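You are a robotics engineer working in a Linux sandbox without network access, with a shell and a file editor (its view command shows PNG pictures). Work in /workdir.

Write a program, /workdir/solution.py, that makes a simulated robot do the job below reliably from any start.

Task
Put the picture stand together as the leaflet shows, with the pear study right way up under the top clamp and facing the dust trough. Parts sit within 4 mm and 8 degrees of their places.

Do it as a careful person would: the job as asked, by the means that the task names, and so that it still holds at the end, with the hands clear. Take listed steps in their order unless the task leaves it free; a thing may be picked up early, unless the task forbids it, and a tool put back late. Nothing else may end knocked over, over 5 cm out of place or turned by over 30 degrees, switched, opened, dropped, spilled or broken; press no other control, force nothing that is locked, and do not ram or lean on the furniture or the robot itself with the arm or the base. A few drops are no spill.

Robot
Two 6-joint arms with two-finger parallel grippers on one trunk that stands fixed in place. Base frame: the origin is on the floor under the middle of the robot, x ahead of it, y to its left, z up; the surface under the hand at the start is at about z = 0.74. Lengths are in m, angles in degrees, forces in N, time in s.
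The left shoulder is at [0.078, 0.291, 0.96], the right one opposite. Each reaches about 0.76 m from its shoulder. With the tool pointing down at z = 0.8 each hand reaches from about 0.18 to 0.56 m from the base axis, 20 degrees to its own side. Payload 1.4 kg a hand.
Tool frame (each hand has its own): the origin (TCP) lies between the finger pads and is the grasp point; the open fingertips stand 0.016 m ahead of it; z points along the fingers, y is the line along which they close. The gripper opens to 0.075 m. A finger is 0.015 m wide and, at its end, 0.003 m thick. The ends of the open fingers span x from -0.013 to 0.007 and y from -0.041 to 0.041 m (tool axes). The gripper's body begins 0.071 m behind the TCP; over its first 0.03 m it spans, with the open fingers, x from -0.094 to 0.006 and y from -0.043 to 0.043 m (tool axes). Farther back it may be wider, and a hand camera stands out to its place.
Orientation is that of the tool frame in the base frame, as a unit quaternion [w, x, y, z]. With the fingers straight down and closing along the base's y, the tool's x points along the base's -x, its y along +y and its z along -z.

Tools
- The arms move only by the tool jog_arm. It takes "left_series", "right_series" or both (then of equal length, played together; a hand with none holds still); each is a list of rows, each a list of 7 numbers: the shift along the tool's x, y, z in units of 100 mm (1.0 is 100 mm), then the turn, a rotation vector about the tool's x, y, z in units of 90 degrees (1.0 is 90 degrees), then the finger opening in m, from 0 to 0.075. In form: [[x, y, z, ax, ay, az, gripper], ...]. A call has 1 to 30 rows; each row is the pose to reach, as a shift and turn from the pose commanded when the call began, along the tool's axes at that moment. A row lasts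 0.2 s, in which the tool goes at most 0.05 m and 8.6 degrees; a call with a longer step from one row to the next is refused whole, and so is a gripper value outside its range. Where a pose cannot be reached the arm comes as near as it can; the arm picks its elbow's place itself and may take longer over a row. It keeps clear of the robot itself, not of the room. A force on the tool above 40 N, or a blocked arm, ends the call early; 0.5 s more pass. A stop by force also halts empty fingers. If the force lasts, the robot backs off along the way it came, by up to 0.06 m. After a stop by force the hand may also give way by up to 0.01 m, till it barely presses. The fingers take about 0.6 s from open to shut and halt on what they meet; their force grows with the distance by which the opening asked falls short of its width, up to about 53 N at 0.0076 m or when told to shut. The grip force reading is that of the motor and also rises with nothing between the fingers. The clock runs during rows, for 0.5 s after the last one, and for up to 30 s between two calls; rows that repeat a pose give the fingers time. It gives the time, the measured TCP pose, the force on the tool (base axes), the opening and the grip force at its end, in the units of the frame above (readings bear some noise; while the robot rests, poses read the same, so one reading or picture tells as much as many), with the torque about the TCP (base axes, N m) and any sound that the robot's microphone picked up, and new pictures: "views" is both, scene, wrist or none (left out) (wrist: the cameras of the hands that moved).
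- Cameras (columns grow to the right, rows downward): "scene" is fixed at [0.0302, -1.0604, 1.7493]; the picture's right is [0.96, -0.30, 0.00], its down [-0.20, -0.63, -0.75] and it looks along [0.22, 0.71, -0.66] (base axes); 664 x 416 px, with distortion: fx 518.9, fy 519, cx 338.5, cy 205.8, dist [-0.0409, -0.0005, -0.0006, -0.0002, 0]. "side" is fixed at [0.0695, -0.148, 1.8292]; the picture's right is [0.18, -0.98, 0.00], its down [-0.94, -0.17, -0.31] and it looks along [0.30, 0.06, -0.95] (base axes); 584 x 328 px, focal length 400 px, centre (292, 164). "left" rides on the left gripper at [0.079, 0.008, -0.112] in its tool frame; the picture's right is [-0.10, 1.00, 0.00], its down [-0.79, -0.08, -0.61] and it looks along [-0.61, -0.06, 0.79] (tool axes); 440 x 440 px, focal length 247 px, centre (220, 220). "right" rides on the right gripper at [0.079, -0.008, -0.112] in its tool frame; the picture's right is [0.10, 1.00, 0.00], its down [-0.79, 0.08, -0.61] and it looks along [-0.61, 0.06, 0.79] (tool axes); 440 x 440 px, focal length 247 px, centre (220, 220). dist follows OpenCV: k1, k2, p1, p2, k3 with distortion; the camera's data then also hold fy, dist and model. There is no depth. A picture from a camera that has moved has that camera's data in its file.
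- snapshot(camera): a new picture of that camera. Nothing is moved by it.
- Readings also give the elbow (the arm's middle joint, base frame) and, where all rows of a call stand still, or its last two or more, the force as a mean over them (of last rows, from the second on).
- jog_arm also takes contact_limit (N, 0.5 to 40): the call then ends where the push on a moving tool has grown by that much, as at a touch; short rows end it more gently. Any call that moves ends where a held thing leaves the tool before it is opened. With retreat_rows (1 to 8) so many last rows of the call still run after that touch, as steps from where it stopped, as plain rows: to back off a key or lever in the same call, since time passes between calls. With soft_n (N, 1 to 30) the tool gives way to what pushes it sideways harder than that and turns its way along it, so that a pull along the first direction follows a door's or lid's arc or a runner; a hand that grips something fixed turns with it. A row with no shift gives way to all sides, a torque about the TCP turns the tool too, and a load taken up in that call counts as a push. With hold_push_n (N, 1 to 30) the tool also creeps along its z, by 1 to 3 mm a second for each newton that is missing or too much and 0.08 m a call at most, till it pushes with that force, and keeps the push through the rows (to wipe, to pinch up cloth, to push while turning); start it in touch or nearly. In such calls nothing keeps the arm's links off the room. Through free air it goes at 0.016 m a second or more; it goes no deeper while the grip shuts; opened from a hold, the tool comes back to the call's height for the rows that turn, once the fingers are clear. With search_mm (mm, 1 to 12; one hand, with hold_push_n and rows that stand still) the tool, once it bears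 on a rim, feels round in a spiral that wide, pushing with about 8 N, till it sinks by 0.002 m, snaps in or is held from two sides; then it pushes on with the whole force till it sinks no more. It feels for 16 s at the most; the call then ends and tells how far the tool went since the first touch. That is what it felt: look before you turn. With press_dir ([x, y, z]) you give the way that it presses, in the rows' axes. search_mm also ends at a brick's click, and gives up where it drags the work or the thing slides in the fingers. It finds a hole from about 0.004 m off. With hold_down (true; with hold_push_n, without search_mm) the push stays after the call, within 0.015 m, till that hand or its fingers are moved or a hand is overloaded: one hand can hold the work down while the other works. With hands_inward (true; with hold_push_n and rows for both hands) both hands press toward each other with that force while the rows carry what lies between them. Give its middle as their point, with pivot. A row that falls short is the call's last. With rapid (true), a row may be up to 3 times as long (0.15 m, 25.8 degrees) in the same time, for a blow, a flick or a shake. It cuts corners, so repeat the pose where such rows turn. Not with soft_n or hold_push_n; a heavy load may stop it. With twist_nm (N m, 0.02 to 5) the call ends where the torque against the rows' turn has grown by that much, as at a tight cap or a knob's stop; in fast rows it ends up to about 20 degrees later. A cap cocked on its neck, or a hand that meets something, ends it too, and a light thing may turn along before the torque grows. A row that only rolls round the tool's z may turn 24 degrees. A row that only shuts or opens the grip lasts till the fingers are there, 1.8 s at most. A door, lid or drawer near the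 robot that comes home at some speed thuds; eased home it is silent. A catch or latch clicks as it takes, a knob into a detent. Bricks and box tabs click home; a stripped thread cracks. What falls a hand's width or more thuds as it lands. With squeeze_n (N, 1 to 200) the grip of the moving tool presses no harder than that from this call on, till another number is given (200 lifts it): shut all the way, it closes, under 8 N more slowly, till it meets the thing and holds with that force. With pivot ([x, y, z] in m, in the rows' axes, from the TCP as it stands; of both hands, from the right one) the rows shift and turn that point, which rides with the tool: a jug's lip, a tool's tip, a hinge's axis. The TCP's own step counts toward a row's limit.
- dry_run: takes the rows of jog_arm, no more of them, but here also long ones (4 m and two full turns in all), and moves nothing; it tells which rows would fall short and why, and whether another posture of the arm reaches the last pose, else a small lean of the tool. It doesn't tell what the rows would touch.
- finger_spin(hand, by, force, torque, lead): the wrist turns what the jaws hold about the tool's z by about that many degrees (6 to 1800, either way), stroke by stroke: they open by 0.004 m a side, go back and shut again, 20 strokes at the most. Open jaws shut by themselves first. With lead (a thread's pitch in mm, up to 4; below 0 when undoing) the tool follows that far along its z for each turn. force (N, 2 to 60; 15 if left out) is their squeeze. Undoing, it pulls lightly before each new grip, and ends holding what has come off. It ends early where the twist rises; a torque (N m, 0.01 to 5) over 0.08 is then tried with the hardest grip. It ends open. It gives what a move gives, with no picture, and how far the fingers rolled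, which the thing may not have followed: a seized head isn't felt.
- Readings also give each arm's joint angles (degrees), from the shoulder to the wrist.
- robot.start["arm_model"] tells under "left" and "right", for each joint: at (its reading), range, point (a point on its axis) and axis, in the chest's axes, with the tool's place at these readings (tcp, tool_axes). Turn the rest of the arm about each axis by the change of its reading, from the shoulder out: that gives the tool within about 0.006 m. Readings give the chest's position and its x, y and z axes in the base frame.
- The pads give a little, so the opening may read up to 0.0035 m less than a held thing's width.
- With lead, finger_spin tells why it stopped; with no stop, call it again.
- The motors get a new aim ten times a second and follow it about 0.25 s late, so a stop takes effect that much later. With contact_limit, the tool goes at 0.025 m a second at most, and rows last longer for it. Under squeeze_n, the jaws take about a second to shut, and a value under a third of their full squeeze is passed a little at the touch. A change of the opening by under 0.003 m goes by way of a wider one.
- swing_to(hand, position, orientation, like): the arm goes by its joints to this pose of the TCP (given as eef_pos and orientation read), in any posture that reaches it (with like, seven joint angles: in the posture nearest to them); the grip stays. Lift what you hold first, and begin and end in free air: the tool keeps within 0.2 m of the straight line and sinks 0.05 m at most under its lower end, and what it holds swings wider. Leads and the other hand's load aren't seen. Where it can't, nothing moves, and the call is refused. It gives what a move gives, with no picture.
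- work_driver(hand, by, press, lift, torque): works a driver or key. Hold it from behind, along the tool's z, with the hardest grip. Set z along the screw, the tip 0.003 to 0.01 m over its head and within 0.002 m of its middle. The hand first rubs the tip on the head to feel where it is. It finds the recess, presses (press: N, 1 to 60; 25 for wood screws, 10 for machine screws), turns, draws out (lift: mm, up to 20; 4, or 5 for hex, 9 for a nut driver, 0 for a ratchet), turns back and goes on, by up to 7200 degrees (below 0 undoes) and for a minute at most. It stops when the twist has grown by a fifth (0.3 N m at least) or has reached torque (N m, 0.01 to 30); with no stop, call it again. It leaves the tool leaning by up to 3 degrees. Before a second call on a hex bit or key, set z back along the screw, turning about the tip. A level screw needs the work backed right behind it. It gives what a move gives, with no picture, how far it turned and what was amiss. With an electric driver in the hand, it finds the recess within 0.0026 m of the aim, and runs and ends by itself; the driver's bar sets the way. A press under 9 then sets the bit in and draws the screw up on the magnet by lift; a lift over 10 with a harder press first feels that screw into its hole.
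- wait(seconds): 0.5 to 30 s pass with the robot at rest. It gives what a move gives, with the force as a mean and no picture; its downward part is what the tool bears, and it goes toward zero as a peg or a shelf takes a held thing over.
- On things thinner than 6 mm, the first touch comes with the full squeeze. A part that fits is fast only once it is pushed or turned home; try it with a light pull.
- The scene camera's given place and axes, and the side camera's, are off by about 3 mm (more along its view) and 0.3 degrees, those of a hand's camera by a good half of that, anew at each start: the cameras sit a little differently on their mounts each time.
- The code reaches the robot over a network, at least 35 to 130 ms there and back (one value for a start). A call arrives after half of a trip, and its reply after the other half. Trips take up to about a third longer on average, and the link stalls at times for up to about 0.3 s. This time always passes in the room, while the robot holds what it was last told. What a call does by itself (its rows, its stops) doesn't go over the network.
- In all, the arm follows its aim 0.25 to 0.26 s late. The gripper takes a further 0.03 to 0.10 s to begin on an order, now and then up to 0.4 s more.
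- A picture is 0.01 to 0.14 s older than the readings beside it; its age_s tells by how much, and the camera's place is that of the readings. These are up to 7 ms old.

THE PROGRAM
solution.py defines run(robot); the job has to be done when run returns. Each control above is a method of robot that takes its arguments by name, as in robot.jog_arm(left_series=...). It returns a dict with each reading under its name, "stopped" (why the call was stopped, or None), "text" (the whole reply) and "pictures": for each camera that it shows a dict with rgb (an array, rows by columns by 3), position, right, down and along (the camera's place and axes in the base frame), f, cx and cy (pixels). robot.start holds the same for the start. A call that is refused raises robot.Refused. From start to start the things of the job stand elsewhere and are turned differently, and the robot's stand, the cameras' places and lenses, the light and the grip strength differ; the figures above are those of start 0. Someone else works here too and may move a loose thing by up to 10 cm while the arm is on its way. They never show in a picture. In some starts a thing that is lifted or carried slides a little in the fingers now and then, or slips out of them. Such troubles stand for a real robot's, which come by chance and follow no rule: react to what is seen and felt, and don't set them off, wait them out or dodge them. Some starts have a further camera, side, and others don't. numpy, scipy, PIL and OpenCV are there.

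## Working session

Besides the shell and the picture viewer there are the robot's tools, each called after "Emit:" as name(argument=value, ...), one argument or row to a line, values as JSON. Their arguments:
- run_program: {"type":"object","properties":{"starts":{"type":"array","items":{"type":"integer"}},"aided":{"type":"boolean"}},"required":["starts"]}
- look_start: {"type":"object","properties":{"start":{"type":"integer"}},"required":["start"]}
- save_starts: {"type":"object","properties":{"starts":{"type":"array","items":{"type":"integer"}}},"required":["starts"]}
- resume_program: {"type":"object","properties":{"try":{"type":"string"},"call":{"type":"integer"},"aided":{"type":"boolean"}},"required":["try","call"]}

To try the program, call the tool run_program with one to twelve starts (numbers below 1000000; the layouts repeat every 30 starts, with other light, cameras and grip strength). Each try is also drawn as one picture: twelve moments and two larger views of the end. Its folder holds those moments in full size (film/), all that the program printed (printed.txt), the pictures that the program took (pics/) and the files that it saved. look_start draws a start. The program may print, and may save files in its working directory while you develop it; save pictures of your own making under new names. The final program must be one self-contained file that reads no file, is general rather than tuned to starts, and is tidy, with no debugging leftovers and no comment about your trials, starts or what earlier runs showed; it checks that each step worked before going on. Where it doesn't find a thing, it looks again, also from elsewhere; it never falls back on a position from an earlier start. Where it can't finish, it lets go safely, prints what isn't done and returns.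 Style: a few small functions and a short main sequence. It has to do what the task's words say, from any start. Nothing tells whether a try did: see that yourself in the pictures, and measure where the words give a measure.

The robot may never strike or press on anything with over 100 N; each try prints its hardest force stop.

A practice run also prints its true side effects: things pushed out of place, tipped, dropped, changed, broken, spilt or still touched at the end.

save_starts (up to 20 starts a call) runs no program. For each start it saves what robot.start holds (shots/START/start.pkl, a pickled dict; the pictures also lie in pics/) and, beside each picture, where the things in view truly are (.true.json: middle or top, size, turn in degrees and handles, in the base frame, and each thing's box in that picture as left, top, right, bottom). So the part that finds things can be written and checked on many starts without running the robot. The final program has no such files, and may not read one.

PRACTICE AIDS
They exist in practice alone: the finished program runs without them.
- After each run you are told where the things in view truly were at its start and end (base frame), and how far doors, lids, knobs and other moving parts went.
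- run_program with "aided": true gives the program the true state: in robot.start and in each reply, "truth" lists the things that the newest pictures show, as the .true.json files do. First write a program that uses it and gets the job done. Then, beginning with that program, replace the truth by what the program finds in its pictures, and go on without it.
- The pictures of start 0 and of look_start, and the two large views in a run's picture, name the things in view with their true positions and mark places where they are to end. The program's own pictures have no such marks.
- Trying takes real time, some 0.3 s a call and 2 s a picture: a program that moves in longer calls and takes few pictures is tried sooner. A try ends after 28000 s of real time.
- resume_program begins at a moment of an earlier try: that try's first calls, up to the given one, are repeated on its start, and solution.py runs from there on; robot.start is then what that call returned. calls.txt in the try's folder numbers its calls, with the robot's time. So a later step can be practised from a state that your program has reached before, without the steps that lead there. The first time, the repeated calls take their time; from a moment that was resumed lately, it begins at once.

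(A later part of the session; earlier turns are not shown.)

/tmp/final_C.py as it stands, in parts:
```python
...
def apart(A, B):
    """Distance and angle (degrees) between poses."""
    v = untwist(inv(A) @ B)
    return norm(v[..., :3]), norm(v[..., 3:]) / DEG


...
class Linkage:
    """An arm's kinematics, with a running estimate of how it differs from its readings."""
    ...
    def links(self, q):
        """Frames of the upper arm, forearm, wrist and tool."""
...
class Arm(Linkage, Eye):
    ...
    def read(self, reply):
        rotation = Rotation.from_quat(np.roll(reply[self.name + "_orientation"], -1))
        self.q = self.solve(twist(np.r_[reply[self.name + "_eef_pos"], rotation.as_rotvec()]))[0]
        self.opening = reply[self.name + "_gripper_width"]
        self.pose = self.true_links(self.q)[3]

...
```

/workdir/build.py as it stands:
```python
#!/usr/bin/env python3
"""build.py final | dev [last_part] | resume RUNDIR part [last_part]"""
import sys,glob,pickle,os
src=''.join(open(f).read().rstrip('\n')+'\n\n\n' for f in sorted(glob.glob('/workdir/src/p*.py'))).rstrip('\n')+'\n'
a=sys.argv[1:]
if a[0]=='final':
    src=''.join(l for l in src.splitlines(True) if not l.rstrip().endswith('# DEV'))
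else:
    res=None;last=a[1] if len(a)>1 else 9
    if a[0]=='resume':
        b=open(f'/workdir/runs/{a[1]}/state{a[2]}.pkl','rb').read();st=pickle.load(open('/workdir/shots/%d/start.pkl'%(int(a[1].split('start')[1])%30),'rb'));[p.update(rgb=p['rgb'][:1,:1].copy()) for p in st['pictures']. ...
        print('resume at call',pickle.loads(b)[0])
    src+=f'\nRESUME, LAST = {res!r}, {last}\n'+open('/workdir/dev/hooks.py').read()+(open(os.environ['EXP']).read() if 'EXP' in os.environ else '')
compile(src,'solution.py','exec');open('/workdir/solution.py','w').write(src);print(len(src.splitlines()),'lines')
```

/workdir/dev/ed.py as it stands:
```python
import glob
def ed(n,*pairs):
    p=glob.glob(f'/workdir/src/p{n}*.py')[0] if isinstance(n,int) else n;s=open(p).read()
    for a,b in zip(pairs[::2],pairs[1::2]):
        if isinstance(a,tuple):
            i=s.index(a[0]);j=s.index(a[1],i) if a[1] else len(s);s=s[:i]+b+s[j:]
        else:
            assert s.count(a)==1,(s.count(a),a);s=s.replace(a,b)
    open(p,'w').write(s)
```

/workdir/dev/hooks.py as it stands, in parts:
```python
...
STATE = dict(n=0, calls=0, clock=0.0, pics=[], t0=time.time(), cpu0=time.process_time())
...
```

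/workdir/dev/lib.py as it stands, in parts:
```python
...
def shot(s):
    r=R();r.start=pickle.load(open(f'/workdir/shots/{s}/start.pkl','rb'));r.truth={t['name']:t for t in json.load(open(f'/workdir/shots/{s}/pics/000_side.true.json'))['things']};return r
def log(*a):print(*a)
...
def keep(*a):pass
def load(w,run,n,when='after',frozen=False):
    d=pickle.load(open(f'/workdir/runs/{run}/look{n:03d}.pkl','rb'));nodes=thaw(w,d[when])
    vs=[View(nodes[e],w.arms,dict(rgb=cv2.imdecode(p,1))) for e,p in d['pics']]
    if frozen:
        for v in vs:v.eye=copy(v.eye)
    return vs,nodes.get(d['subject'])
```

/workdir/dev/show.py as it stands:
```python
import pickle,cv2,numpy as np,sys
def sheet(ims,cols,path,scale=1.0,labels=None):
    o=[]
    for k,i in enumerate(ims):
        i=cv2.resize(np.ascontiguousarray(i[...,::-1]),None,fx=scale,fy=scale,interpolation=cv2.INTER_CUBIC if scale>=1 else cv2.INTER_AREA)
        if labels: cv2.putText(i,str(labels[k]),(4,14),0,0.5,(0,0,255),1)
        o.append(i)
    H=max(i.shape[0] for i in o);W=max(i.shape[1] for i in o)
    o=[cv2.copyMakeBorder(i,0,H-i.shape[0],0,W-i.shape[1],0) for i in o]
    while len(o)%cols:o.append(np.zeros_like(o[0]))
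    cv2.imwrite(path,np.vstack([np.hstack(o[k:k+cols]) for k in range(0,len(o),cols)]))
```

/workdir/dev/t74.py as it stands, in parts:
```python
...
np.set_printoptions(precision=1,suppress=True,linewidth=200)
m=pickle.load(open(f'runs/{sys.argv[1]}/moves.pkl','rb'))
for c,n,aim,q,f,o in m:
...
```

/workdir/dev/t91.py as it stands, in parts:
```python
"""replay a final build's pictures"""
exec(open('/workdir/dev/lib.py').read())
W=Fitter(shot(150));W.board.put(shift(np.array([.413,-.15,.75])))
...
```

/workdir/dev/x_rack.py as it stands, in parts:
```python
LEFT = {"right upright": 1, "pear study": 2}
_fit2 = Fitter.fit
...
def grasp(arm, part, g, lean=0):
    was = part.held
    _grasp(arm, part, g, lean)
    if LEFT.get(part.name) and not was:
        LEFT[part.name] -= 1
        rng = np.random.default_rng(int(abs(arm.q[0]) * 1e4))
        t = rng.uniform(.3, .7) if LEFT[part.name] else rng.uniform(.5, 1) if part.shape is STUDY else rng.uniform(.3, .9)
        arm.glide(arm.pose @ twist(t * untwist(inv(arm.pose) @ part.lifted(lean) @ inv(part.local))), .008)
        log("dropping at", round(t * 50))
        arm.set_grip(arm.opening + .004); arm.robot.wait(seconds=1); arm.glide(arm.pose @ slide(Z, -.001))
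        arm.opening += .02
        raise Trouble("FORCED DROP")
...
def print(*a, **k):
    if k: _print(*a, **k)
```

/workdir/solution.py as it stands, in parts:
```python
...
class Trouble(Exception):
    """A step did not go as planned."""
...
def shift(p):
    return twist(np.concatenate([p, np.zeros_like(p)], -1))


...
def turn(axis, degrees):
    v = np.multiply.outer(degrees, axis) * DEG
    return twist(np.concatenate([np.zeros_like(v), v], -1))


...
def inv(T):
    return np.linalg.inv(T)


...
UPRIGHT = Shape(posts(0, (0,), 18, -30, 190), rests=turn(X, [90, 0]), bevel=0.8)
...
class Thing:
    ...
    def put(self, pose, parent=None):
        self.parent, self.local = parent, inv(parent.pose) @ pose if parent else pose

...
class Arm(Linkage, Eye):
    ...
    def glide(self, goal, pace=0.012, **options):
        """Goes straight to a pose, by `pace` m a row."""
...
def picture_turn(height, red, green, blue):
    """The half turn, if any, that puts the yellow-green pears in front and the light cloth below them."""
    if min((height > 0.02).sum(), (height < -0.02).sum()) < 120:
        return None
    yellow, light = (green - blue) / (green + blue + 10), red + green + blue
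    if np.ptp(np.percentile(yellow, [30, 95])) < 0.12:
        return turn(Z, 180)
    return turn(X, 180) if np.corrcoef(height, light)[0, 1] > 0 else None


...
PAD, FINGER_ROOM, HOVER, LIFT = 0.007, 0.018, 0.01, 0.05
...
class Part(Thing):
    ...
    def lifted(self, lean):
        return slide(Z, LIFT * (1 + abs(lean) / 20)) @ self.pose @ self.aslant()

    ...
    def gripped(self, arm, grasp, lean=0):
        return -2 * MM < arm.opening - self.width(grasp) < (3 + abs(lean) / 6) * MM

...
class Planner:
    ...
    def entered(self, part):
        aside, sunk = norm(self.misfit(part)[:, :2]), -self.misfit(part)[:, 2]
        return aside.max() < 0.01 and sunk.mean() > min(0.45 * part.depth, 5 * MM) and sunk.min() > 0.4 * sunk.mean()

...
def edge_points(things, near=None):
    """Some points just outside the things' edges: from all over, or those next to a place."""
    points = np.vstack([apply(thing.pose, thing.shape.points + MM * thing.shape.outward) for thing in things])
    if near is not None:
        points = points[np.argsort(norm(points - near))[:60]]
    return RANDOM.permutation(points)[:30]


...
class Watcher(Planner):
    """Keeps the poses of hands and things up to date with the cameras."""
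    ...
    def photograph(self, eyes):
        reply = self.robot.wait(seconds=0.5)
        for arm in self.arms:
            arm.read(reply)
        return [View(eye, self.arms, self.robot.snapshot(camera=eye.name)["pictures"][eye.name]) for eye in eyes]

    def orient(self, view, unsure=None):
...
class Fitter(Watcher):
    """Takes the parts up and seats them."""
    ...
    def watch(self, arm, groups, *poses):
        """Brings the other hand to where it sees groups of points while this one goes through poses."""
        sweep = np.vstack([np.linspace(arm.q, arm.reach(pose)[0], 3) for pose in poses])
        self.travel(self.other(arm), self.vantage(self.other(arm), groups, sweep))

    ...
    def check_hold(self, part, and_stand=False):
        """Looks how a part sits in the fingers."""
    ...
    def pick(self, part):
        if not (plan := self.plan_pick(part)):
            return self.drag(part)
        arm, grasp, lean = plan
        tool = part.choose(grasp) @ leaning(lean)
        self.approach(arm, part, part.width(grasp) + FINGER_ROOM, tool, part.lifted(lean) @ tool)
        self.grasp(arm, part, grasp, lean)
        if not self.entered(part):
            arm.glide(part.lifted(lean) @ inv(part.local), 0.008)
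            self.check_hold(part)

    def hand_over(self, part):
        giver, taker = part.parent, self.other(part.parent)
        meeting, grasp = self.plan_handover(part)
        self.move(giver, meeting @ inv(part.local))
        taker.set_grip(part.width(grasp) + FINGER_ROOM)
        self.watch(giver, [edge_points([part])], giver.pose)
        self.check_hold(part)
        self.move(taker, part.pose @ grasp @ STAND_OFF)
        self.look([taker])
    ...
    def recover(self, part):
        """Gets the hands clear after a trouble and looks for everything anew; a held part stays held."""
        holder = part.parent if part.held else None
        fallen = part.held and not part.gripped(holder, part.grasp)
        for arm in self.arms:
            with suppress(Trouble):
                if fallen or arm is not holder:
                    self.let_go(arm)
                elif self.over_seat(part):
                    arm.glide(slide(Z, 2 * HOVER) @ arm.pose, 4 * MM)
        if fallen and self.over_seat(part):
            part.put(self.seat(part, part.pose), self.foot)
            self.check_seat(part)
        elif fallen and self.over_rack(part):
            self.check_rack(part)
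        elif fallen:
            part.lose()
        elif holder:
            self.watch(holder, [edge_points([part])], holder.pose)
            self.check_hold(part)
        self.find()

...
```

View /workdir/runs/045_start128/film.png

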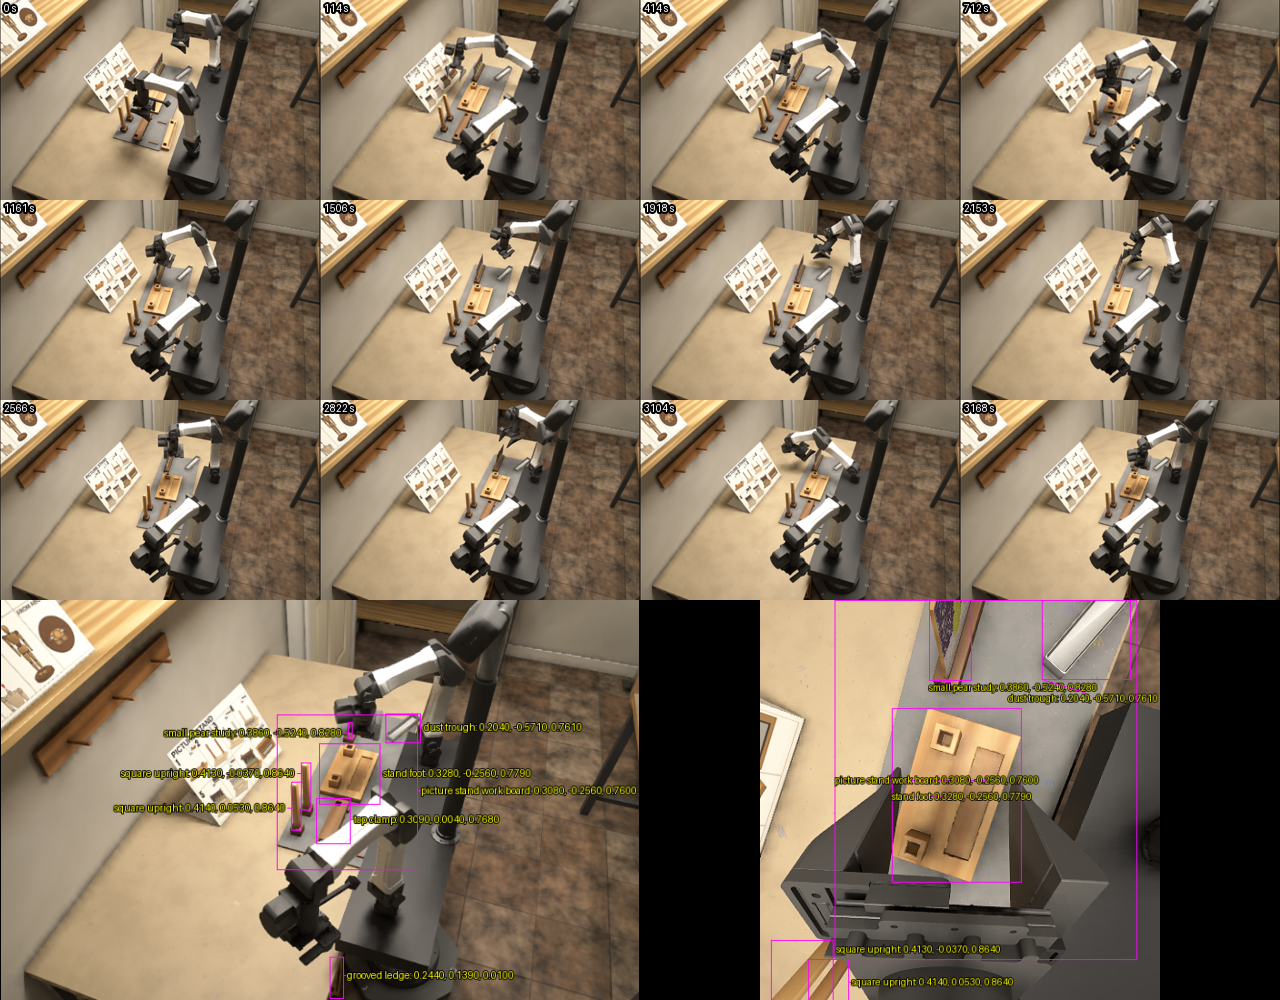

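```bash
cd /workdir && awk -F'[][ ]' '$2>=306 && $2<=385' runs/045_start128/log.txt | cut -c1-200; grep -E "end rss|STOPPED" runs/045_start128/log.txt runs/045_start121/log.txt | cut -c1-200; echo; awk -F'[][ ]' '$2>=415 && $2<=510' runs/045_start143/log.txt | cut -c1-200
```

```text
[306 543s] orient scene [0.84] [ 1.0  0.3  0.9  0.0 -0.0 -0.0]
[306 543s] look 45 ['scene'] None
[306 543s] identify right upright [('', 104, 0.73), 61] [ 532.7  131.6  943.7   -3.3 -176.4    5.7]
[318 578s] orient left [0.78] [ 0.5  0.0  0.6  0.1 -0.1 -0.2]
[318 578s] look 46 ['left'] None
[322 582s] orient left [0.78] [-0.2  0.6 -0.7 -0.1 -0.0  0.2]
[322 582s] look 47 ['left'] None
[334 603s] orient right [0.71] [ 1.7 -0.3  0.6 -0.0  0.2  0.4]
[334 603s] look 48 ['right'] None
[338 608s] orient right [0.76] [-0.5  0.4 -0.1 -0.1 -0.2 -0.2]
[338 608s] look 49 ['right'] None
[340 610s] orient scene [0.84] [-0.1  1.0  0.8  0.0  0.0  0.0]
[340 610s] look 50 ['scene'] None
[340 610s] presence [('foot', 0.74), ('pright', 0.63), ('ledge', 0.62), ('trough', 0.66), (' clamp', 0.65)]
[340 610s] look 51 ['left', 'left', 'right', 'right', 'scene'] None
[340 610s] ========= right upright state 340 real 691
[340 610s] approach 6.8 left pad[0, 0, 25] z[-1.0, 0.0, -0.0] x[-0.0, 0.0, 1.0] lean 0
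[355 636s] orient left [0.70] [-1.6 -1.5  0.6  0.2 -0.2 -0.1]
[355 636s] orient right [0.72] [-1.4 -0.9 -0.7  0.1 -0.3 -0.1]
[355 636s] match [(59, 0.69), (60, 0.7)]
[355 636s] look 52 ['left', 'right'] ('right upright', [0.74, 0.61])
[355 636s] presence right upright 0.57
[359 640s] grasp error [ 1.1  0.0 -1.0 -0.0  0.1  0.2]
[361 641s] closed 0.0175 [ 1.8  1.3 -0.5  0.1  0.2  0.3]
[368 645s] orient left [0.69] [-0.2 -2.6  1.1  0.6  0.1  0.0]
[368 645s] orient right [0.56 0.57 0.56 0.57] [-1.3  0.5 -0.0 -0.1 -0.1 -0.0]
[368 645s] match [(-49, 0.23), (-1, 0.44), (16, 0.53), (53, 0.73), (53, 0.73), (7, 0.49)]
[368 645s] look 53 ['left', 'right'] ('right upright', [0.71, 0.69])
[368 645s] in hand [ -0.7  -1.6   2.3   0.2 -16.2  -0.7] 0.0175
[368 645s] presence right upright 0.6
[368 645s] ========= right upright state 368 real 773
[368 645s] placing cost inf
[370 653s] plan_handover right upright 4.1 pad[0, 0, 115] z[-0.0, 0.71, -0.71] x[-0.0, 0.71, 0.71]
[372 659s] STOPPED stopped in row 19 (left hand): the held thing left the tool; the commanded pose is now the measured one
[372 659s] TROUBLE stopped in row 19 (left hand): the held thing left the tool; the commanded pose is now the measured one
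runs/045_start128/log.txt:[372 659s] STOPPED stopped in row 19 (left hand): the held thing left the tool; the commanded pose is now the measured one
runs/045_start128/log.txt:[844 1557s] STOPPED stopped in row 3 (left hand): the force on the tool passed its limit at 40 N (the readings are from after the stop); the commanded pose is now the measure
runs/045_start128/log.txt:[1632 3103s] STOPPED stopped in row 6 (right hand): the force on the tool passed its limit at 40 N (the readings are from after the stop); the commanded pose is now the measu
runs/045_start128/log.txt:[1668 3168s] end rss 315 cpu 1432.2922 real 4267.8507
runs/045_start121/log.txt:[1175 1913s] end rss 282 cpu 320.5523 real 2100.0809

[415 634s] TROUBLE FORCED DROP
[436 652s] orient left [0.79] [ 1.3  1.1  0.6 -0.3  0.2  0.1]
[436 652s] orient right [0.15 0.15 0.15 0.15] [-0.2  0.5  0.1 -0.1 -0.0  0.0]
[436 652s] match [(4, 0.47)]
[436 652s] look 37 ['left', 'right'] ('pear study', [0.55, 0.36])
[436 652s] seated 0 0.67 [-1.0  3.8  7.0 -6.2 -0.1 -0.1] foot [18.1 -0.0 -0.6 -0.0  0.0 -0.9]
[450 681s] orient left [0.71] [ 0.9  0.1  0.3 -0.0  0.3 -0.1]
[450 681s] look 38 ['left'] None
[454 687s] orient left [0.78] [-0.7 -1.3  1.1  0.4  0.2  0.0]
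[454 687s] look 39 ['left'] None
[466 710s] orient right [0.71] [ 0.2 -0.1 -0.1 -0.0  0.1  0.3]
[466 710s] look 40 ['right'] None
[470 714s] orient right [0.67 0.66 0.67 0.66] [-0.8 -0.8 -1.2  0.3  0.1 -0.2]
[470 714s] look 41 ['right'] None
[472 716s] orient scene [0.79] [ 0.1  0.2  0.8  0.0 -0.0 -0.0]
[472 716s] look 42 ['scene'] None
[472 716s] presence [('foot', 0.7), ('ledge', 0.61), ('trough', 0.53), (' study', 0.36), (' clamp', 0.68)]
[472 716s] identify pear study [('', -109, 0.14), -10] [ 491.1 -132.3  807.1   80.7   61.3  -51.7]
[472 716s] look 43 ['left', 'left', 'right', 'right', 'scene'] None
[472 716s] ========= pear study state 472 real 842
[472 716s] approach 6.3 right pad[0, -20, 43] z[0.0, -0.26, -0.97] x[-0.0, 0.97, -0.26] lean 0
[487 748s] orient left [0.76] [ 1.1  1.0 -1.2 -0.3  0.5  0.4]
[487 748s] orient right [0.77] [ 0.1 -0.6  0.4  0.1  0.2  0.2]
[487 748s] match [(91, 0.8), (83, 0.76)]
[487 748s] look 44 ['left', 'right'] ('pear study', [0.76, 0.76])
[487 748s] presence pear study 0.53
[495 754s] grasp error [ 0.3 -0.2  1.3  0.0  0.0 -0.1]
[497 756s] closed 0.0043 [-1.4 -0.9 -3.7 -0.1  0.0 -0.1]
[504 760s] orient left [0.77] [-0.1 -0.0 -0.3  0.0  0.1  0.1]
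[504 760s] orient right [0.76] [ 0.7 -0.4  0.9  0.1  0.2  0.1]
[504 760s] match [(50, 0.72), (52, 0.74), (52, 0.74), (52, 0.74), (52, 0.74), (53, 0.74)]
[504 760s] look 45 ['left', 'right'] ('pear study', [0.66, 0.69])
[504 760s] in hand [ 0.9  1.4  3.1  0.3  0.4 -0.2] 0.0043
[504 760s] presence pear study 0.51
[504 760s] ========= pear study state 504 real 880
[504 760s] placing cost 3.9861
[508 771s] STUDY IN HAND
[508 771s] end rss 254 cpu 96.3669 real 892.9621
```

```bash
cd /workdir && cat > dev/t92.py <<'E'
exec(open('/workdir/dev/lib.py').read())
import re
rows=[]
for r in sorted(glob.glob('runs/038_*')+glob.glob('runs/041_*')+glob.glob('runs/045_*')):
    if not os.path.exists(r+'/moves.pkl'):continue
    M=pickle.load(open(r+'/moves.pkl','rb'));s=shot(int(r[14:])%30).start;L={n:Linkage(n,s) for n in('left','right')};lines=open(r+'/log.txt').read().splitlines();ho=False
    for l in lines:
        if '=========' in l:name=l.split('=== ')[1].split(' state')[0];ho=False
        if 'plan_handover' in l:ho=True
        if '] approach' in l:lean=int(l.split()[-1])
        if '] closed' in l and not ho:
            c=int(l[1:].split()[0]);k=[i for i,m in enumerate(M) if m[0]==c][0]
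            nxt=[x for x in lines[lines.index(l)+1:]][0]
            if 'orient' not in nxt:continue
            a,b=M[k],M[k+2];A=L[a[1]];rise=(A.links(b[3])[3]-A.links(a[3])[3])[2,3]
            rows.append((name[-6:],r[5:].replace('start',''),lean,round(rise*1000),round(1000*apart(A.links(b[2])[3],A.links(b[3])[3])[0])))
for n in sorted({r[0] for r in rows}):print(n,' '.join('%s:%s/%d/%d'%r[1:] for r in sorted(rows,key=lambda r:r[3]) if r[0]==n),'\n')
E
./py dev/t92.py
```

```text
 clamp 041_115:0/39/28 041_119:0/41/26 038_113:0/43/20 038_111:0/44/15 038_119:0/45/20 038_110:0/46/14 041_126:0/46/14 038_115:0/47/18 038_61:0/47/35 041_120:0/48/9 041_122:0/48/14 041_61:0/48/34 038_118:0/51/5 038_117:6/54/29 

 study 041_119:0/45/23 045_147:0/46/20 038_117:0/49/21 045_143:0/50/20 038_111:0/51/21 038_119:0/51/19 041_115:0/51/22 041_120:0/51/20 038_118:0/52/16 038_113:0/54/18 038_115:0/56/21 038_61:4/57/23 038_110:-4/58/21 041_61:4/58/22 045_123:0/59/10 041_126:4/60/23 041_122:4/61/23 045_150:10/70/22 045_133:10/85/22 045_126:36/142/20 045_121:36/160/25 

ledge 038_115:0/44/32 041_119:0/44/14 041_120:0/45/16 041_122:0/45/13 041_126:0/45/21 038_110:0/46/14 038_113:0/46/15 038_118:0/46/15 038_119:0/46/16 041_61:0/46/15 038_61:0/47/14 038_117:0/48/13 041_115:0/48/28 038_111:-6/63/9 

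pright 045_128:0/5/62 045_143:0/41/29 041_126:0/43/21 045_150:0/43/27 038_110:0/44/24 045_123:0/44/23 038_111:0/45/24 038_113:0/46/3 038_118:0/46/19 038_118:0/46/18 038_61:0/46/22 041_122:0/46/23 041_61:0/46/22 038_113:0/47/21 038_115:0/47/22 041_119:0/47/18 041_126:0/47/21 038_110:0/48/3 038_117:0/48/20 041_120:0/48/3 041_120:0/48/18 038_111:0/49/5 038_119:0/49/17 038_115:0/50/7 041_115:0/50/19 041_61:0/50/6 045_126:0/50/25 041_115:0/51/8 041_119:0/51/7 038_117:0/52/9 038_119:0/53/8 038_61:0/53/8 041_122:0/53/7 045_147:0/60/18 

trough 041_119:0/47/15 038_110:0/49/12 038_111:0/49/16 038_61:0/49/12 041_120:0/50/12 041_122:0/50/15 041_126:0/50/11 041_61:0/50/12 038_115:0/51/13 038_118:0/51/11 038_119:0/51/12 038_113:0/52/11 041_115:0/52/14 038_117:0/53/10 
```

```bash
cd /workdir && python3 - <<'E'
import sys
sys.path.insert(0,'/workdir/dev')
from ed import ed
ed(7,'''        if not self.entered(part):
            arm.glide(part.lifted(lean) @ inv(part.local), 0.008)
            self.check_hold(part)
''','''        if not self.entered(part):
            self.lift(part, lean)

    def lift(self, part, lean):
        """Raises a part that has just been grasped; leaves it if it is caught."""
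        arm, start, goal = part.parent, part.pose, part.lifted(lean) @ inv(part.local)
        arm.glide(goal, 0.008)
        if (goal - arm.pose)[2, 3] > 0.4 * LIFT:
            part.put(start, self.board)
            raise Trouble(f"the {part.name} does not come free")
        self.check_hold(part)
''','''        for arm in self.arms:
            with suppress(Trouble):
                if fallen or arm is not holder:
''','''        if fallen:
            part.put(part.pose, self.board)
        for arm in self.arms:
            with suppress(Trouble):
                if arm is not part.parent:
''','''        holder = part.parent if part.held else None
        fallen = part.held and not part.gripped(holder, part.grasp)
        if fallen:
''','''        if fallen := part.held and not part.gripped(part.parent, part.grasp):
''','''        elif holder:
            self.watch(holder, [edge_points([part])], holder.pose)
''','''        elif part.held:
            self.watch(part.parent, [edge_points([part])], part.parent.pose)
''')
ed(6,'''            return None
        thing.put(pose, self.board)
''','''            return None
        if thing.shape is UPRIGHT and pose[2, 2] < 0:  # its ends are alike
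            pose = pose @ shift(UPRIGHT.bounds.sum(0)) @ turn(X, 180)
        thing.put(pose, self.board)
''')
s=open('/workdir/dev/x_rack.py').read().replace('LEFT = {"right upright": 1, "pear study": 2}','LEFT = {"right upright": 1}').replace('rng.uniform(.3, .9)','rng.uniform(.4, .72)')
s+='''
_step2 = Fitter.step
def step(self, part):
    if part.held: log("IN HAND"); raise ZeroDivisionError
    _step2(self, part)
Fitter.step = step
_ph = Watcher.photograph
def photograph(self, eyes):
    if STATE["calls"] > 185 or time.time() - STATE["t0"] > 420: raise ZeroDivisionError
    return _ph(self, eyes)
Watcher.photograph = photograph
'''
open('/workdir/dev/x_rack2.py','w').write(s)
E
./build.py final; python3 dev/lint.py; sed -n '/def recover/,/def fit/p' solution.py; EXP=dev/x_rack2.py ./build.py dev
```

```text
1715 lines
long refine 25
long send 23
    def recover(self, part):
        """Gets the hands clear after a trouble and looks for everything anew; a held part stays held."""
        if fallen := part.held and not part.gripped(part.parent, part.grasp):
            part.put(part.pose, self.board)
        for arm in self.arms:
            with suppress(Trouble):
                if arm is not part.parent:
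                    self.let_go(arm)
                elif self.over_seat(part):
                    arm.glide(slide(Z, 2 * HOVER) @ arm.pose, 4 * MM)
        if fallen and self.over_seat(part):
            part.put(self.seat(part, part.pose), self.foot)
            self.check_seat(part)
        elif fallen and self.over_rack(part):
            self.check_rack(part)
        elif fallen:
            part.lose()
        elif part.held:
            self.watch(part.parent, [edge_points([part])], part.parent.pose)
            self.check_hold(part)
        self.find()

    def fit(self, part):
1928 lines
```

Emit:
run_program(
  starts=[121,128,147,143,123],
  aided=true,
)

```text
start 121: the program ran to its end; ended at 254 s after 153 calls; force stops 0; side effects: stand upright1 is still touched; picture: runs/046_start121/film.png
truly, at the start (base frame, m): square upright middle [0.568, 0.16, 0.864], turned -90.0 degrees; square upright middle [0.568, 0.07, 0.864], turned -90.0 degrees; grooved ledge middle [0.298, 0.011, 0.757], turned 93.0 degrees; small pear study middle [0.543, -0.415, 0.819], turned -90.0 degrees; top clamp middle [0.473, 0.222, 0.764], turned 178.0 degrees; dust trough middle [0.336, -0.344, 0.761], turned 103.0 degrees; stand foot middle [0.483, -0.15, 0.779], turned -90.0 degrees; picture stand work board middle [0.463, -0.15, 0.76], turned -90.0 degrees
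truly, at the end (base frame, m): square upright middle [0.568, 0.16, 0.864], turned -90.0 degrees; square upright middle [0.574, 0.076, 0.907], turned -90.0 degrees; grooved ledge middle [0.298, 0.011, 0.757], turned 93.0 degrees; small pear study middle [0.543, -0.415, 0.819], turned -90.0 degrees; top clamp middle [0.473, 0.222, 0.764], turned 178.0 degrees; dust trough middle [0.336, -0.344, 0.761], turned 103.0 degrees; stand foot middle [0.483, -0.15, 0.779], turned -90.0 degrees; picture stand work board middle [0.463, -0.15, 0.76], turned -90.0 degrees; leaflet middle [0.778, -0.159, 0.873], turned -92.0 degrees

start 128: the program ran to its end; ended at 226 s after 147 calls; force stops 0; side effects: stand upright1 is still touched; picture: runs/046_start128/film.png
truly, at the start (base frame, m): square upright middle [0.518, 0.21, 0.864], turned -90.0 degrees; square upright middle [0.518, 0.12, 0.864], turned -90.0 degrees; grooved ledge middle [0.239, 0.153, 0.756], turned -87.0 degrees; small pear study middle [0.493, -0.365, 0.819], turned -90.0 degrees; top clamp middle [0.413, 0.16, 0.768], turned -90.0 degrees; dust trough middle [0.31, -0.415, 0.761], turned -113.0 degrees; picture stand work board middle [0.413, -0.1, 0.76], turned -90.0 degrees; stand foot middle [0.433, -0.1, 0.779], turned -90.0 degrees
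truly, at the end (base frame, m): square upright middle [0.518, 0.21, 0.864], turned -90.0 degrees; square upright middle [0.525, 0.128, 0.916], turned -90.0 degrees; grooved ledge middle [0.239, 0.153, 0.756], turned -87.0 degrees; small pear study middle [0.493, -0.365, 0.819], turned -90.0 degrees; top clamp middle [0.413, 0.16, 0.768], turned -90.0 degrees; dust trough middle [0.31, -0.415, 0.761], turned -113.0 degrees; stand foot middle [0.433, -0.1, 0.779], turned -90.0 degrees; picture stand work board middle [0.413, -0.1, 0.76], turned -90.0 degrees; leaflet middle [0.735, -0.112, 0.873], turned -97.0 degrees

start 147: the program ran to its end; ended at 253 s after 165 calls; force stops 0; side effects: stand upright1 is still touched; picture: runs/046_start147/film.png
truly, at the start (base frame, m): square upright middle [0.568, 0.21, 0.864], turned -90.0 degrees; square upright middle [0.568, 0.12, 0.864], turned -90.0 degrees; grooved ledge middle [0.353, 0.197, 0.766], turned -85.0 degrees; small pear study middle [0.543, -0.365, 0.819], turned -90.0 degrees; top clamp middle [0.463, 0.16, 0.768], turned -90.0 degrees; dust trough middle [0.323, -0.399, 0.761], turned 113.0 degrees; stand foot middle [0.483, -0.1, 0.779], turned -90.0 degrees; picture stand work board middle [0.463, -0.1, 0.76], turned -90.0 degrees
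truly, at the end (base frame, m): square upright middle [0.568, 0.21, 0.864], turned -90.0 degrees; square upright middle [0.566, 0.12, 0.915], turned -90.0 degrees; grooved ledge middle [0.353, 0.197, 0.766], turned -85.0 degrees; small pear study middle [0.543, -0.365, 0.819], turned -90.0 degrees; top clamp middle [0.463, 0.16, 0.768], turned -90.0 degrees; dust trough middle [0.323, -0.399, 0.761], turned 113.0 degrees; leaflet middle [0.77, -0.049, 0.873], turned -83.0 degrees; stand foot middle [0.483, -0.1, 0.779], turned -90.0 degrees; picture stand work board middle [0.463, -0.1, 0.76], turned -90.0 degrees

start 143: the program ran to its end; ended at 267 s after 162 calls; force stops 0; side effects: stand upright1 is still touched; picture: runs/046_start143/film.png
truly, at the start (base frame, m): square upright middle [0.568, 0.11, 0.864], turned -90.0 degrees; square upright middle [0.568, 0.02, 0.864], turned -90.0 degrees; grooved ledge middle [0.358, 0.15, 0.767], turned 112.0 degrees; small pear study middle [0.543, -0.465, 0.819], turned -90.0 degrees; top clamp middle [0.526, 0.186, 0.762], turned -94.0 degrees; dust trough middle [0.361, -0.362, 0.761], turned -1.0 degrees; stand foot middle [0.483, -0.2, 0.779], turned -90.0 degrees; picture stand work board middle [0.463, -0.2, 0.76], turned -90.0 degrees
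truly, at the end (base frame, m): square upright middle [0.568, 0.11, 0.864], turned -90.0 degrees; square upright middle [0.575, 0.027, 0.907], turned -90.0 degrees; grooved ledge middle [0.358, 0.15, 0.767], turned 112.0 degrees; small pear study middle [0.543, -0.465, 0.819], turned -90.0 degrees; top clamp middle [0.526, 0.186, 0.762], turned -94.0 degrees; dust trough middle [0.361, -0.362, 0.761], turned -1.0 degrees; leaflet middle [0.774, -0.125, 0.873], turned -95.0 degrees; stand foot middle [0.483, -0.2, 0.779], turned -90.0 degrees; picture stand work board middle [0.463, -0.2, 0.76], turned -90.0 degrees

start 123: the program ran to its end; ended at 263 s after 159 calls; force stops 0; side effects: stand upright1 is still touched; picture: runs/046_start123/film.png
truly, at the start (base frame, m): square upright middle [0.568, 0.21, 0.864], turned -90.0 degrees; square upright middle [0.568, 0.12, 0.864], turned -90.0 degrees; grooved ledge middle [0.38, 0.226, 0.767], turned -110.0 degrees; small pear study middle [0.543, -0.365, 0.819], turned -90.0 degrees; top clamp middle [0.496, 0.244, 0.768], turned 95.0 degrees; dust trough middle [0.386, -0.335, 0.761], turned 150.0 degrees; stand foot middle [0.483, -0.1, 0.779], turned -90.0 degrees; picture stand work board middle [0.463, -0.1, 0.76], turned -90.0 degrees
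truly, at the end (base frame, m): square upright middle [0.568, 0.21, 0.864], turned -90.0 degrees; square upright middle [0.575, 0.128, 0.909], turned -90.0 degrees; grooved ledge middle [0.38, 0.226, 0.767], turned -110.0 degrees; small pear study middle [0.543, -0.365, 0.819], turned -90.0 degrees; top clamp middle [0.497, 0.244, 0.768], turned 95.0 degrees; dust trough middle [0.386, -0.335, 0.761], turned 150.0 degrees; stand foot middle [0.483, -0.1, 0.779], turned -90.0 degrees; picture stand work board middle [0.463, -0.1, 0.76], turned -90.0 degrees; leaflet middle [0.767, -0.105, 0.873], turned -98.0 degrees
```

```bash
cd /workdir && grep -hE "dropping|seated|identify right|TROUBLE [^F]" runs/046_*/log.txt | cut -c1-110; ./build.py final; python3 dev/lint.py; cp solution.py /tmp/final_D.py; rm -rf /tmp/src_D; cp -r src /tmp/src_D; grep -c "DEV\|log(\|keep(self" solution.py; diff /tmp/final_C.py solution.py
```

```text
[61 125s] dropping at 33
[91 157s] seated 0 0.75 [-0.8 -0.3  1.5 -0.1 -0.1 -0.8] foot [19.7 -0.3 -0.3  0.0  0.0 -0.0]
[61 116s] dropping at 27
[93 154s] seated 0 0.82 [-0.7 -0.3 -0.4  0.1 -0.1 -0.0] foot [19.8 -0.0 -0.7  0.0 -0.0 -0.1]
[55 101s] dropping at 31
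[83 127s] seated 0 0.66 [-0.6 -0.5  0.4 -0.1 -0.2 -0.3] foot [19.9 -0.2 -0.6  0.0 -0.0 -0.0]
[63 129s] dropping at 26
[91 156s] seated 0 0.78 [-0.6 -0.3 -1.0  0.0  0.1 -0.4] foot [20.0  0.0 -0.6 -0.0  0.0  0.1]
[65 121s] dropping at 34
[97 154s] seated 0 0.8 [-0.5 -0.5 -0.2  0.3 -0.2 -0.8] foot [20.0 -0.1 -1.1 -0.0  0.0  0.1]
1715 lines
long refine 25
long send 23
0
837a838
>         self.rack = self.local
998a1000,1002
>     def over_rack(self, part):
>         return part.rack is not None and norm((part.pose - self.board.pose @ part.rack)[:2, 3]) < 0.05
> 
1331a1336,1337
>         if thing.shape is UPRIGHT and pose[2, 2] < 0:  # its ends are alike
>             pose = pose @ shift(UPRIGHT.bounds.sum(0)) @ turn(X, 180)
1485,1486c1491,1500
<             arm.glide(part.lifted(lean) @ inv(part.local), 0.008)
<             self.check_hold(part)
---
>             self.lift(part, lean)
> 
>     def lift(self, part, lean):
>         """Raises a part that has just been grasped; leaves it if it is caught."""
>         arm, start, goal = part.parent, part.pose, part.lifted(lean) @ inv(part.local)
>         arm.glide(goal, 0.008)
>         if (goal - arm.pose)[2, 3] > 0.4 * LIFT:
>             part.put(start, self.board)
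>             raise Trouble(f"the {part.name} does not come free")
>         self.check_hold(part)
1586,1587c1600,1601
<     def check_seat(self, part):
<         """Looks whether a part that has left a hand is in its seat, has tipped, is stuck above it or has gone."""
---
>     def check_rest(self, part, guesses, slack):
>         """Looks in which of some poses on its parent a part has come to rest, if in any."""
1589,1593c1603,1605
<         views = self.look(self.arms, part, [AT_REST])
<         seat, fits = self.seat(part, part.pose), []
<         stuck = slide(Z, np.arange(0, part.depth + 4 * MM, 4 * MM)) @ seat
<         for guess in [*stuck, *seat @ part.tipped([0, -3.5, 3.5, -7])]:
<             _, share, pose = match(views, self.things, part, guess, NEAR[1])
---
>         views, fits = self.look(self.arms, part, [AT_REST]), []
>         for guess in part.parent.pose @ np.vstack(guesses):
>             _, share, pose = match(views, self.things, part, guess, slack)
1596c1608
<         part.put(pose, self.foot)
---
>         part.put(pose, part.parent)
1599a1612,1623
>     def check_seat(self, part):
>         """Looks whether a part that has left a hand is in its seat, has tipped or is stuck above it."""
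>         seat = inv(self.foot.pose) @ self.seat(part, part.pose)
>         stuck = slide(Z, np.arange(0, part.depth + 4 * MM, 4 * MM)) @ seat
>         self.check_rest(part, [stuck, seat @ part.tipped([0, -3.5, 3.5, -7])], NEAR[1])
> 
>     def check_rack(self, part):
>         """Looks whether a part has dropped back into its rack, wholly or with one end, or stands on it."""
>         part.put(self.board.pose @ part.rack, self.board)
>         raised = slide(Z, np.arange(4) * 9 * MM) @ part.rack
>         self.check_rest(part, raised[:, None] @ turn(X, [0, -6, 6]), spread((2, 6, 3), (2, 3, 1)))
> 
1613,1614c1637,1638
<         holder = part.parent if part.held else None
<         fallen = part.held and not part.gripped(holder, part.grasp)
---
>         if fallen := part.held and not part.gripped(part.parent, part.grasp):
>             part.put(part.pose, self.board)
1617c1641
<                 if fallen or arm is not holder:
---
>                 if arm is not part.parent:
1623a1648,1649
>         elif fallen and self.over_rack(part):
>             self.check_rack(part)
1626,1627c1652,1653
<         elif holder:
<             self.watch(holder, [edge_points([part])], holder.pose)
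---
>         elif part.held:
>             self.watch(part.parent, [edge_points([part])], part.parent.pose)
```

Emit:
run_program(
  starts=[152,153,154],
)

```text
start 152: the program ran to its end; ended at 954 s after 671 calls; force stops 0; side effects: none; picture: runs/047_start152/film.png
truly, at the start (base frame, m): square upright middle [0.568, 0.11, 0.864], turned -90.0 degrees; square upright middle [0.568, 0.02, 0.864], turned -90.0 degrees; grooved ledge middle [0.327, 0.03, 0.766], turned -86.0 degrees; small pear study middle [0.543, -0.465, 0.819], turned -90.0 degrees; top clamp middle [0.463, 0.06, 0.768], turned -90.0 degrees; dust trough middle [0.429, -0.433, 0.761], turned 78.0 degrees; stand foot middle [0.483, -0.2, 0.779], turned -90.0 degrees; picture stand work board middle [0.463, -0.2, 0.76], turned -90.0 degrees
truly, at the end (base frame, m): square upright middle [0.514, -0.113, 0.882], turned -90.0 degrees; square upright middle [0.514, -0.283, 0.882], turned -90.0 degrees; grooved ledge middle [0.504, -0.199, 0.818], turned -90.0 degrees; small pear study middle [0.491, -0.198, 0.883], turned -90.0 degrees; top clamp middle [0.505, -0.197, 0.949], turned -90.0 degrees; dust trough middle [0.445, -0.2, 0.776], turned -90.0 degrees
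Looking again: the top clamp is not where it should be.

start 153: the program ran to its end; ended at 951 s after 709 calls; force stops 0; side effects: none; picture: runs/047_start153/film.png
truly, at the start (base frame, m): square upright middle [0.568, 0.21, 0.864], turned -90.0 degrees; square upright middle [0.568, 0.12, 0.864], turned -90.0 degrees; grooved ledge middle [0.38, 0.226, 0.767], turned -110.0 degrees; small pear study middle [0.543, -0.365, 0.819], turned -90.0 degrees; top clamp middle [0.496, 0.244, 0.768], turned 95.0 degrees; dust trough middle [0.386, -0.335, 0.761], turned 150.0 degrees; stand foot middle [0.483, -0.1, 0.779], turned -90.0 degrees; picture stand work board middle [0.463, -0.1, 0.76], turned -90.0 degrees
truly, at the end (base frame, m): square upright middle [0.514, -0.015, 0.882], turned -90.0 degrees; square upright middle [0.514, -0.185, 0.882], turned -90.0 degrees; grooved ledge middle [0.504, -0.1, 0.818], turned -90.0 degrees; small pear study middle [0.492, -0.099, 0.883], turned -90.0 degrees; top clamp middle [0.506, -0.1, 0.949], turned -90.0 degrees; dust trough middle [0.444, -0.101, 0.776], turned -90.0 degrees
Looking again: the left arm may not go there.

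start 154: the program ran to its end; ended at 1184 s after 885 calls; force stops 0; side effects: none; picture: runs/047_start154/film.png
truly, at the start (base frame, m): square upright middle [0.518, 0.11, 0.864], turned -90.0 degrees; square upright middle [0.518, 0.02, 0.864], turned -90.0 degrees; grooved ledge middle [0.276, 0.019, 0.766], turned -70.0 degrees; small pear study middle [0.493, -0.465, 0.819], turned -90.0 degrees; top clamp middle [0.413, 0.06, 0.768], turned -90.0 degrees; dust trough middle [0.276, -0.446, 0.761], turned 83.0 degrees; stand foot middle [0.433, -0.2, 0.779], turned -90.0 degrees; picture stand work board middle [0.413, -0.2, 0.76], turned -90.0 degrees
truly, at the end (base frame, m): square upright middle [0.464, -0.115, 0.882], turned -90.0 degrees; square upright middle [0.463, -0.285, 0.882], turned -90.0 degrees; grooved ledge middle [0.454, -0.2, 0.818], turned -90.0 degrees; small pear study middle [0.441, -0.199, 0.883], turned -90.0 degrees; top clamp middle [0.454, -0.201, 0.949], turned -90.0 degrees; dust trough middle [0.396, -0.201, 0.776], turned 90.0 degrees
Looking again: the left arm may not go there.
Looking again: the pear study has left the fingers.
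```

Emit:
run_program(
  starts=[155,156,157,158,159,160,161],
)

```text
start 155: the program ran to its end; ended at 816 s after 593 calls; force stops 0; side effects: none; picture: runs/048_start155/film.png
truly, at the start (base frame, m): square upright middle [0.518, 0.21, 0.864], turned -90.0 degrees; square upright middle [0.518, 0.12, 0.864], turned -90.0 degrees; grooved ledge middle [0.289, 0.16, 0.765], turned -61.0 degrees; small pear study middle [0.493, -0.365, 0.819], turned -90.0 degrees; top clamp middle [0.451, 0.25, 0.767], turned 80.0 degrees; dust trough middle [0.3, -0.229, 0.761], turned -89.0 degrees; stand foot middle [0.433, -0.1, 0.779], turned -90.0 degrees; picture stand work board middle [0.413, -0.1, 0.76], turned -90.0 degrees; leaflet middle [0.709, -0.1, 0.873], turned -94.0 degrees
truly, at the end (base frame, m): square upright middle [0.463, -0.015, 0.882], turned -90.0 degrees; square upright middle [0.464, -0.185, 0.882], turned -90.0 degrees; grooved ledge middle [0.454, -0.099, 0.818], turned -90.0 degrees; small pear study middle [0.441, -0.098, 0.883], turned -90.0 degrees; top clamp middle [0.454, -0.1, 0.949], turned -90.0 degrees; dust trough middle [0.394, -0.1, 0.776], turned -90.0 degrees

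start 156: the program ran to its end; ended at 1066 s after 782 calls; force stops 0; side effects: none; picture: runs/048_start156/film.png
truly, at the start (base frame, m): square upright middle [0.568, 0.16, 0.864], turned -90.0 degrees; square upright middle [0.568, 0.07, 0.864], turned -90.0 degrees; grooved ledge middle [0.325, 0.044, 0.765], turned 98.0 degrees; small pear study middle [0.543, -0.415, 0.819], turned -90.0 degrees; top clamp middle [0.463, 0.11, 0.768], turned -90.0 degrees; dust trough middle [0.324, -0.357, 0.761], turned 93.0 degrees; stand foot middle [0.483, -0.15, 0.779], turned -90.0 degrees; picture stand work board middle [0.463, -0.15, 0.76], turned -90.0 degrees
truly, at the end (base frame, m): square upright middle [0.514, -0.064, 0.882], turned -90.0 degrees; square upright middle [0.513, -0.234, 0.882], turned -90.0 degrees; grooved ledge middle [0.504, -0.149, 0.818], turned -90.0 degrees; small pear study middle [0.491, -0.148, 0.883], turned -90.0 degrees; top clamp middle [0.504, -0.15, 0.949], turned -90.0 degrees; dust trough middle [0.444, -0.149, 0.776], turned -90.0 degrees
Looking again: the ledge is not where it should be.

start 157: the program ran to its end; ended at 1104 s after 755 calls; force stops 0; side effects: none; picture: runs/048_start157/film.png
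truly, at the start (base frame, m): square upright middle [0.568, 0.16, 0.864], turned -90.0 degrees; square upright middle [0.568, 0.07, 0.864], turned -90.0 degrees; grooved ledge middle [0.363, 0.11, 0.768], turned -90.0 degrees; small pear study middle [0.543, -0.415, 0.819], turned -90.0 degrees; top clamp middle [0.463, 0.11, 0.768], turned -90.0 degrees; dust trough middle [0.353, -0.418, 0.761], turned 81.0 degrees; stand foot middle [0.483, -0.15, 0.779], turned -90.0 degrees; picture stand work board middle [0.463, -0.15, 0.76], turned -90.0 degrees
truly, at the end (base frame, m): square upright middle [0.513, -0.064, 0.882], turned -90.0 degrees; square upright middle [0.513, -0.235, 0.882], turned -90.0 degrees; grooved ledge middle [0.503, -0.15, 0.818], turned -90.0 degrees; small pear study middle [0.49, -0.149, 0.883], turned -90.0 degrees; top clamp middle [0.504, -0.15, 0.949], turned -90.0 degrees; dust trough middle [0.445, -0.149, 0.776], turned -90.0 degrees
Looking again: the top clamp is not where it should be.

start 158: the program ran to its end; ended at 797 s after 555 calls; force stops 0; side effects: none; picture: runs/048_start158/film.png
truly, at the start (base frame, m): square upright middle [0.518, 0.21, 0.864], turned -90.0 degrees; square upright middle [0.518, 0.12, 0.864], turned -90.0 degrees; grooved ledge middle [0.239, 0.153, 0.756], turned -87.0 degrees; small pear study middle [0.493, -0.365, 0.819], turned -90.0 degrees; top clamp middle [0.413, 0.16, 0.768], turned -90.0 degrees; dust trough middle [0.31, -0.415, 0.761], turned -113.0 degrees; picture stand work board middle [0.413, -0.1, 0.76], turned -90.0 degrees; stand foot middle [0.433, -0.1, 0.779], turned -90.0 degrees
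truly, at the end (base frame, m): square upright middle [0.462, -0.014, 0.882], turned -90.0 degrees; square upright middle [0.463, -0.184, 0.882], turned -90.0 degrees; grooved ledge middle [0.453, -0.099, 0.818], turned -90.0 degrees; small pear study middle [0.44, -0.098, 0.883], turned -90.0 degrees; top clamp middle [0.453, -0.098, 0.949], turned -90.0 degrees; dust trough middle [0.395, -0.099, 0.776], turned 90.0 degrees

start 159: the program ran to its end; ended at 802 s after 583 calls; force stops 0; side effects: none; picture: runs/048_start159/film.png
truly, at the start (base frame, m): square upright middle [0.518, 0.21, 0.864], turned -90.0 degrees; square upright middle [0.518, 0.12, 0.864], turned -90.0 degrees; grooved ledge middle [0.262, 0.063, 0.761], turned -83.0 degrees; small pear study middle [0.493, -0.365, 0.819], turned -90.0 degrees; top clamp middle [0.413, 0.16, 0.768], turned -90.0 degrees; dust trough middle [0.296, -0.348, 0.761], turned -35.0 degrees; stand foot middle [0.433, -0.1, 0.779], turned -90.0 degrees; picture stand work board middle [0.413, -0.1, 0.76], turned -90.0 degrees
truly, at the end (base frame, m): square upright middle [0.463, -0.014, 0.882], turned -90.0 degrees; square upright middle [0.463, -0.184, 0.882], turned -90.0 degrees; grooved ledge middle [0.453, -0.099, 0.818], turned -90.0 degrees; small pear study middle [0.441, -0.098, 0.883], turned -90.0 degrees; top clamp middle [0.454, -0.099, 0.949], turned -90.0 degrees; dust trough middle [0.394, -0.099, 0.776], turned 90.0 degrees

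start 160: the program ran to its end; ended at 967 s after 685 calls; force stops 0; side effects: none; picture: runs/048_start160/film.png
truly, at the start (base frame, m): square upright middle [0.518, 0.06, 0.864], turned -90.0 degrees; square upright middle [0.518, -0.03, 0.864], turned -90.0 degrees; grooved ledge middle [0.295, -0.049, 0.767], turned -85.0 degrees; small pear study middle [0.493, -0.515, 0.819], turned -90.0 degrees; top clamp middle [0.413, 0.01, 0.768], turned -90.0 degrees; dust trough middle [0.372, -0.568, 0.761], turned -113.0 degrees; stand foot middle [0.433, -0.25, 0.779], turned -90.0 degrees; picture stand work board middle [0.413, -0.25, 0.76], turned -90.0 degrees; leaflet middle [0.69, -0.243, 0.873], turned -91.0 degrees
truly, at the end (base frame, m): square upright middle [0.463, -0.165, 0.882], turned -90.0 degrees; square upright middle [0.463, -0.335, 0.882], turned -90.0 degrees; grooved ledge middle [0.453, -0.25, 0.818], turned -90.0 degrees; small pear study middle [0.44, -0.249, 0.883], turned -90.0 degrees; top clamp middle [0.454, -0.25, 0.949], turned -90.0 degrees; dust trough middle [0.395, -0.251, 0.776], turned 90.0 degrees; picture stand work board middle [0.413, -0.25, 0.76], turned -90.0 degrees; stand foot middle [0.433, -0.25, 0.779], turned -90.0 degrees
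Looking again: stopped in row 8 (right hand): the held thing left the tool; the commanded pose is now the measured one.

start 161: the program ran to its end; ended at 853 s after 627 calls; force stops 0; side effects: none; picture: runs/048_start161/film.png
truly, at the start (base frame, m): square upright middle [0.518, 0.11, 0.864], turned -90.0 degrees; square upright middle [0.518, 0.02, 0.864], turned -90.0 degrees; grooved ledge middle [0.322, 0.101, 0.766], turned 82.0 degrees; small pear study middle [0.493, -0.465, 0.819], turned -90.0 degrees; top clamp middle [0.443, 0.102, 0.766], turned 81.0 degrees; dust trough middle [0.346, -0.445, 0.761], turned -25.0 degrees; stand foot middle [0.433, -0.2, 0.779], turned -90.0 degrees; picture stand work board middle [0.413, -0.2, 0.76], turned -90.0 degrees
truly, at the end (base frame, m): square upright middle [0.463, -0.114, 0.882], turned -90.0 degrees; square upright middle [0.463, -0.285, 0.882], turned -90.0 degrees; grooved ledge middle [0.453, -0.199, 0.818], turned -90.0 degrees; small pear study middle [0.44, -0.198, 0.883], turned -90.0 degrees; top clamp middle [0.453, -0.199, 0.949], turned -90.0 degrees; dust trough middle [0.394, -0.199, 0.776], turned 90.0 degrees
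```

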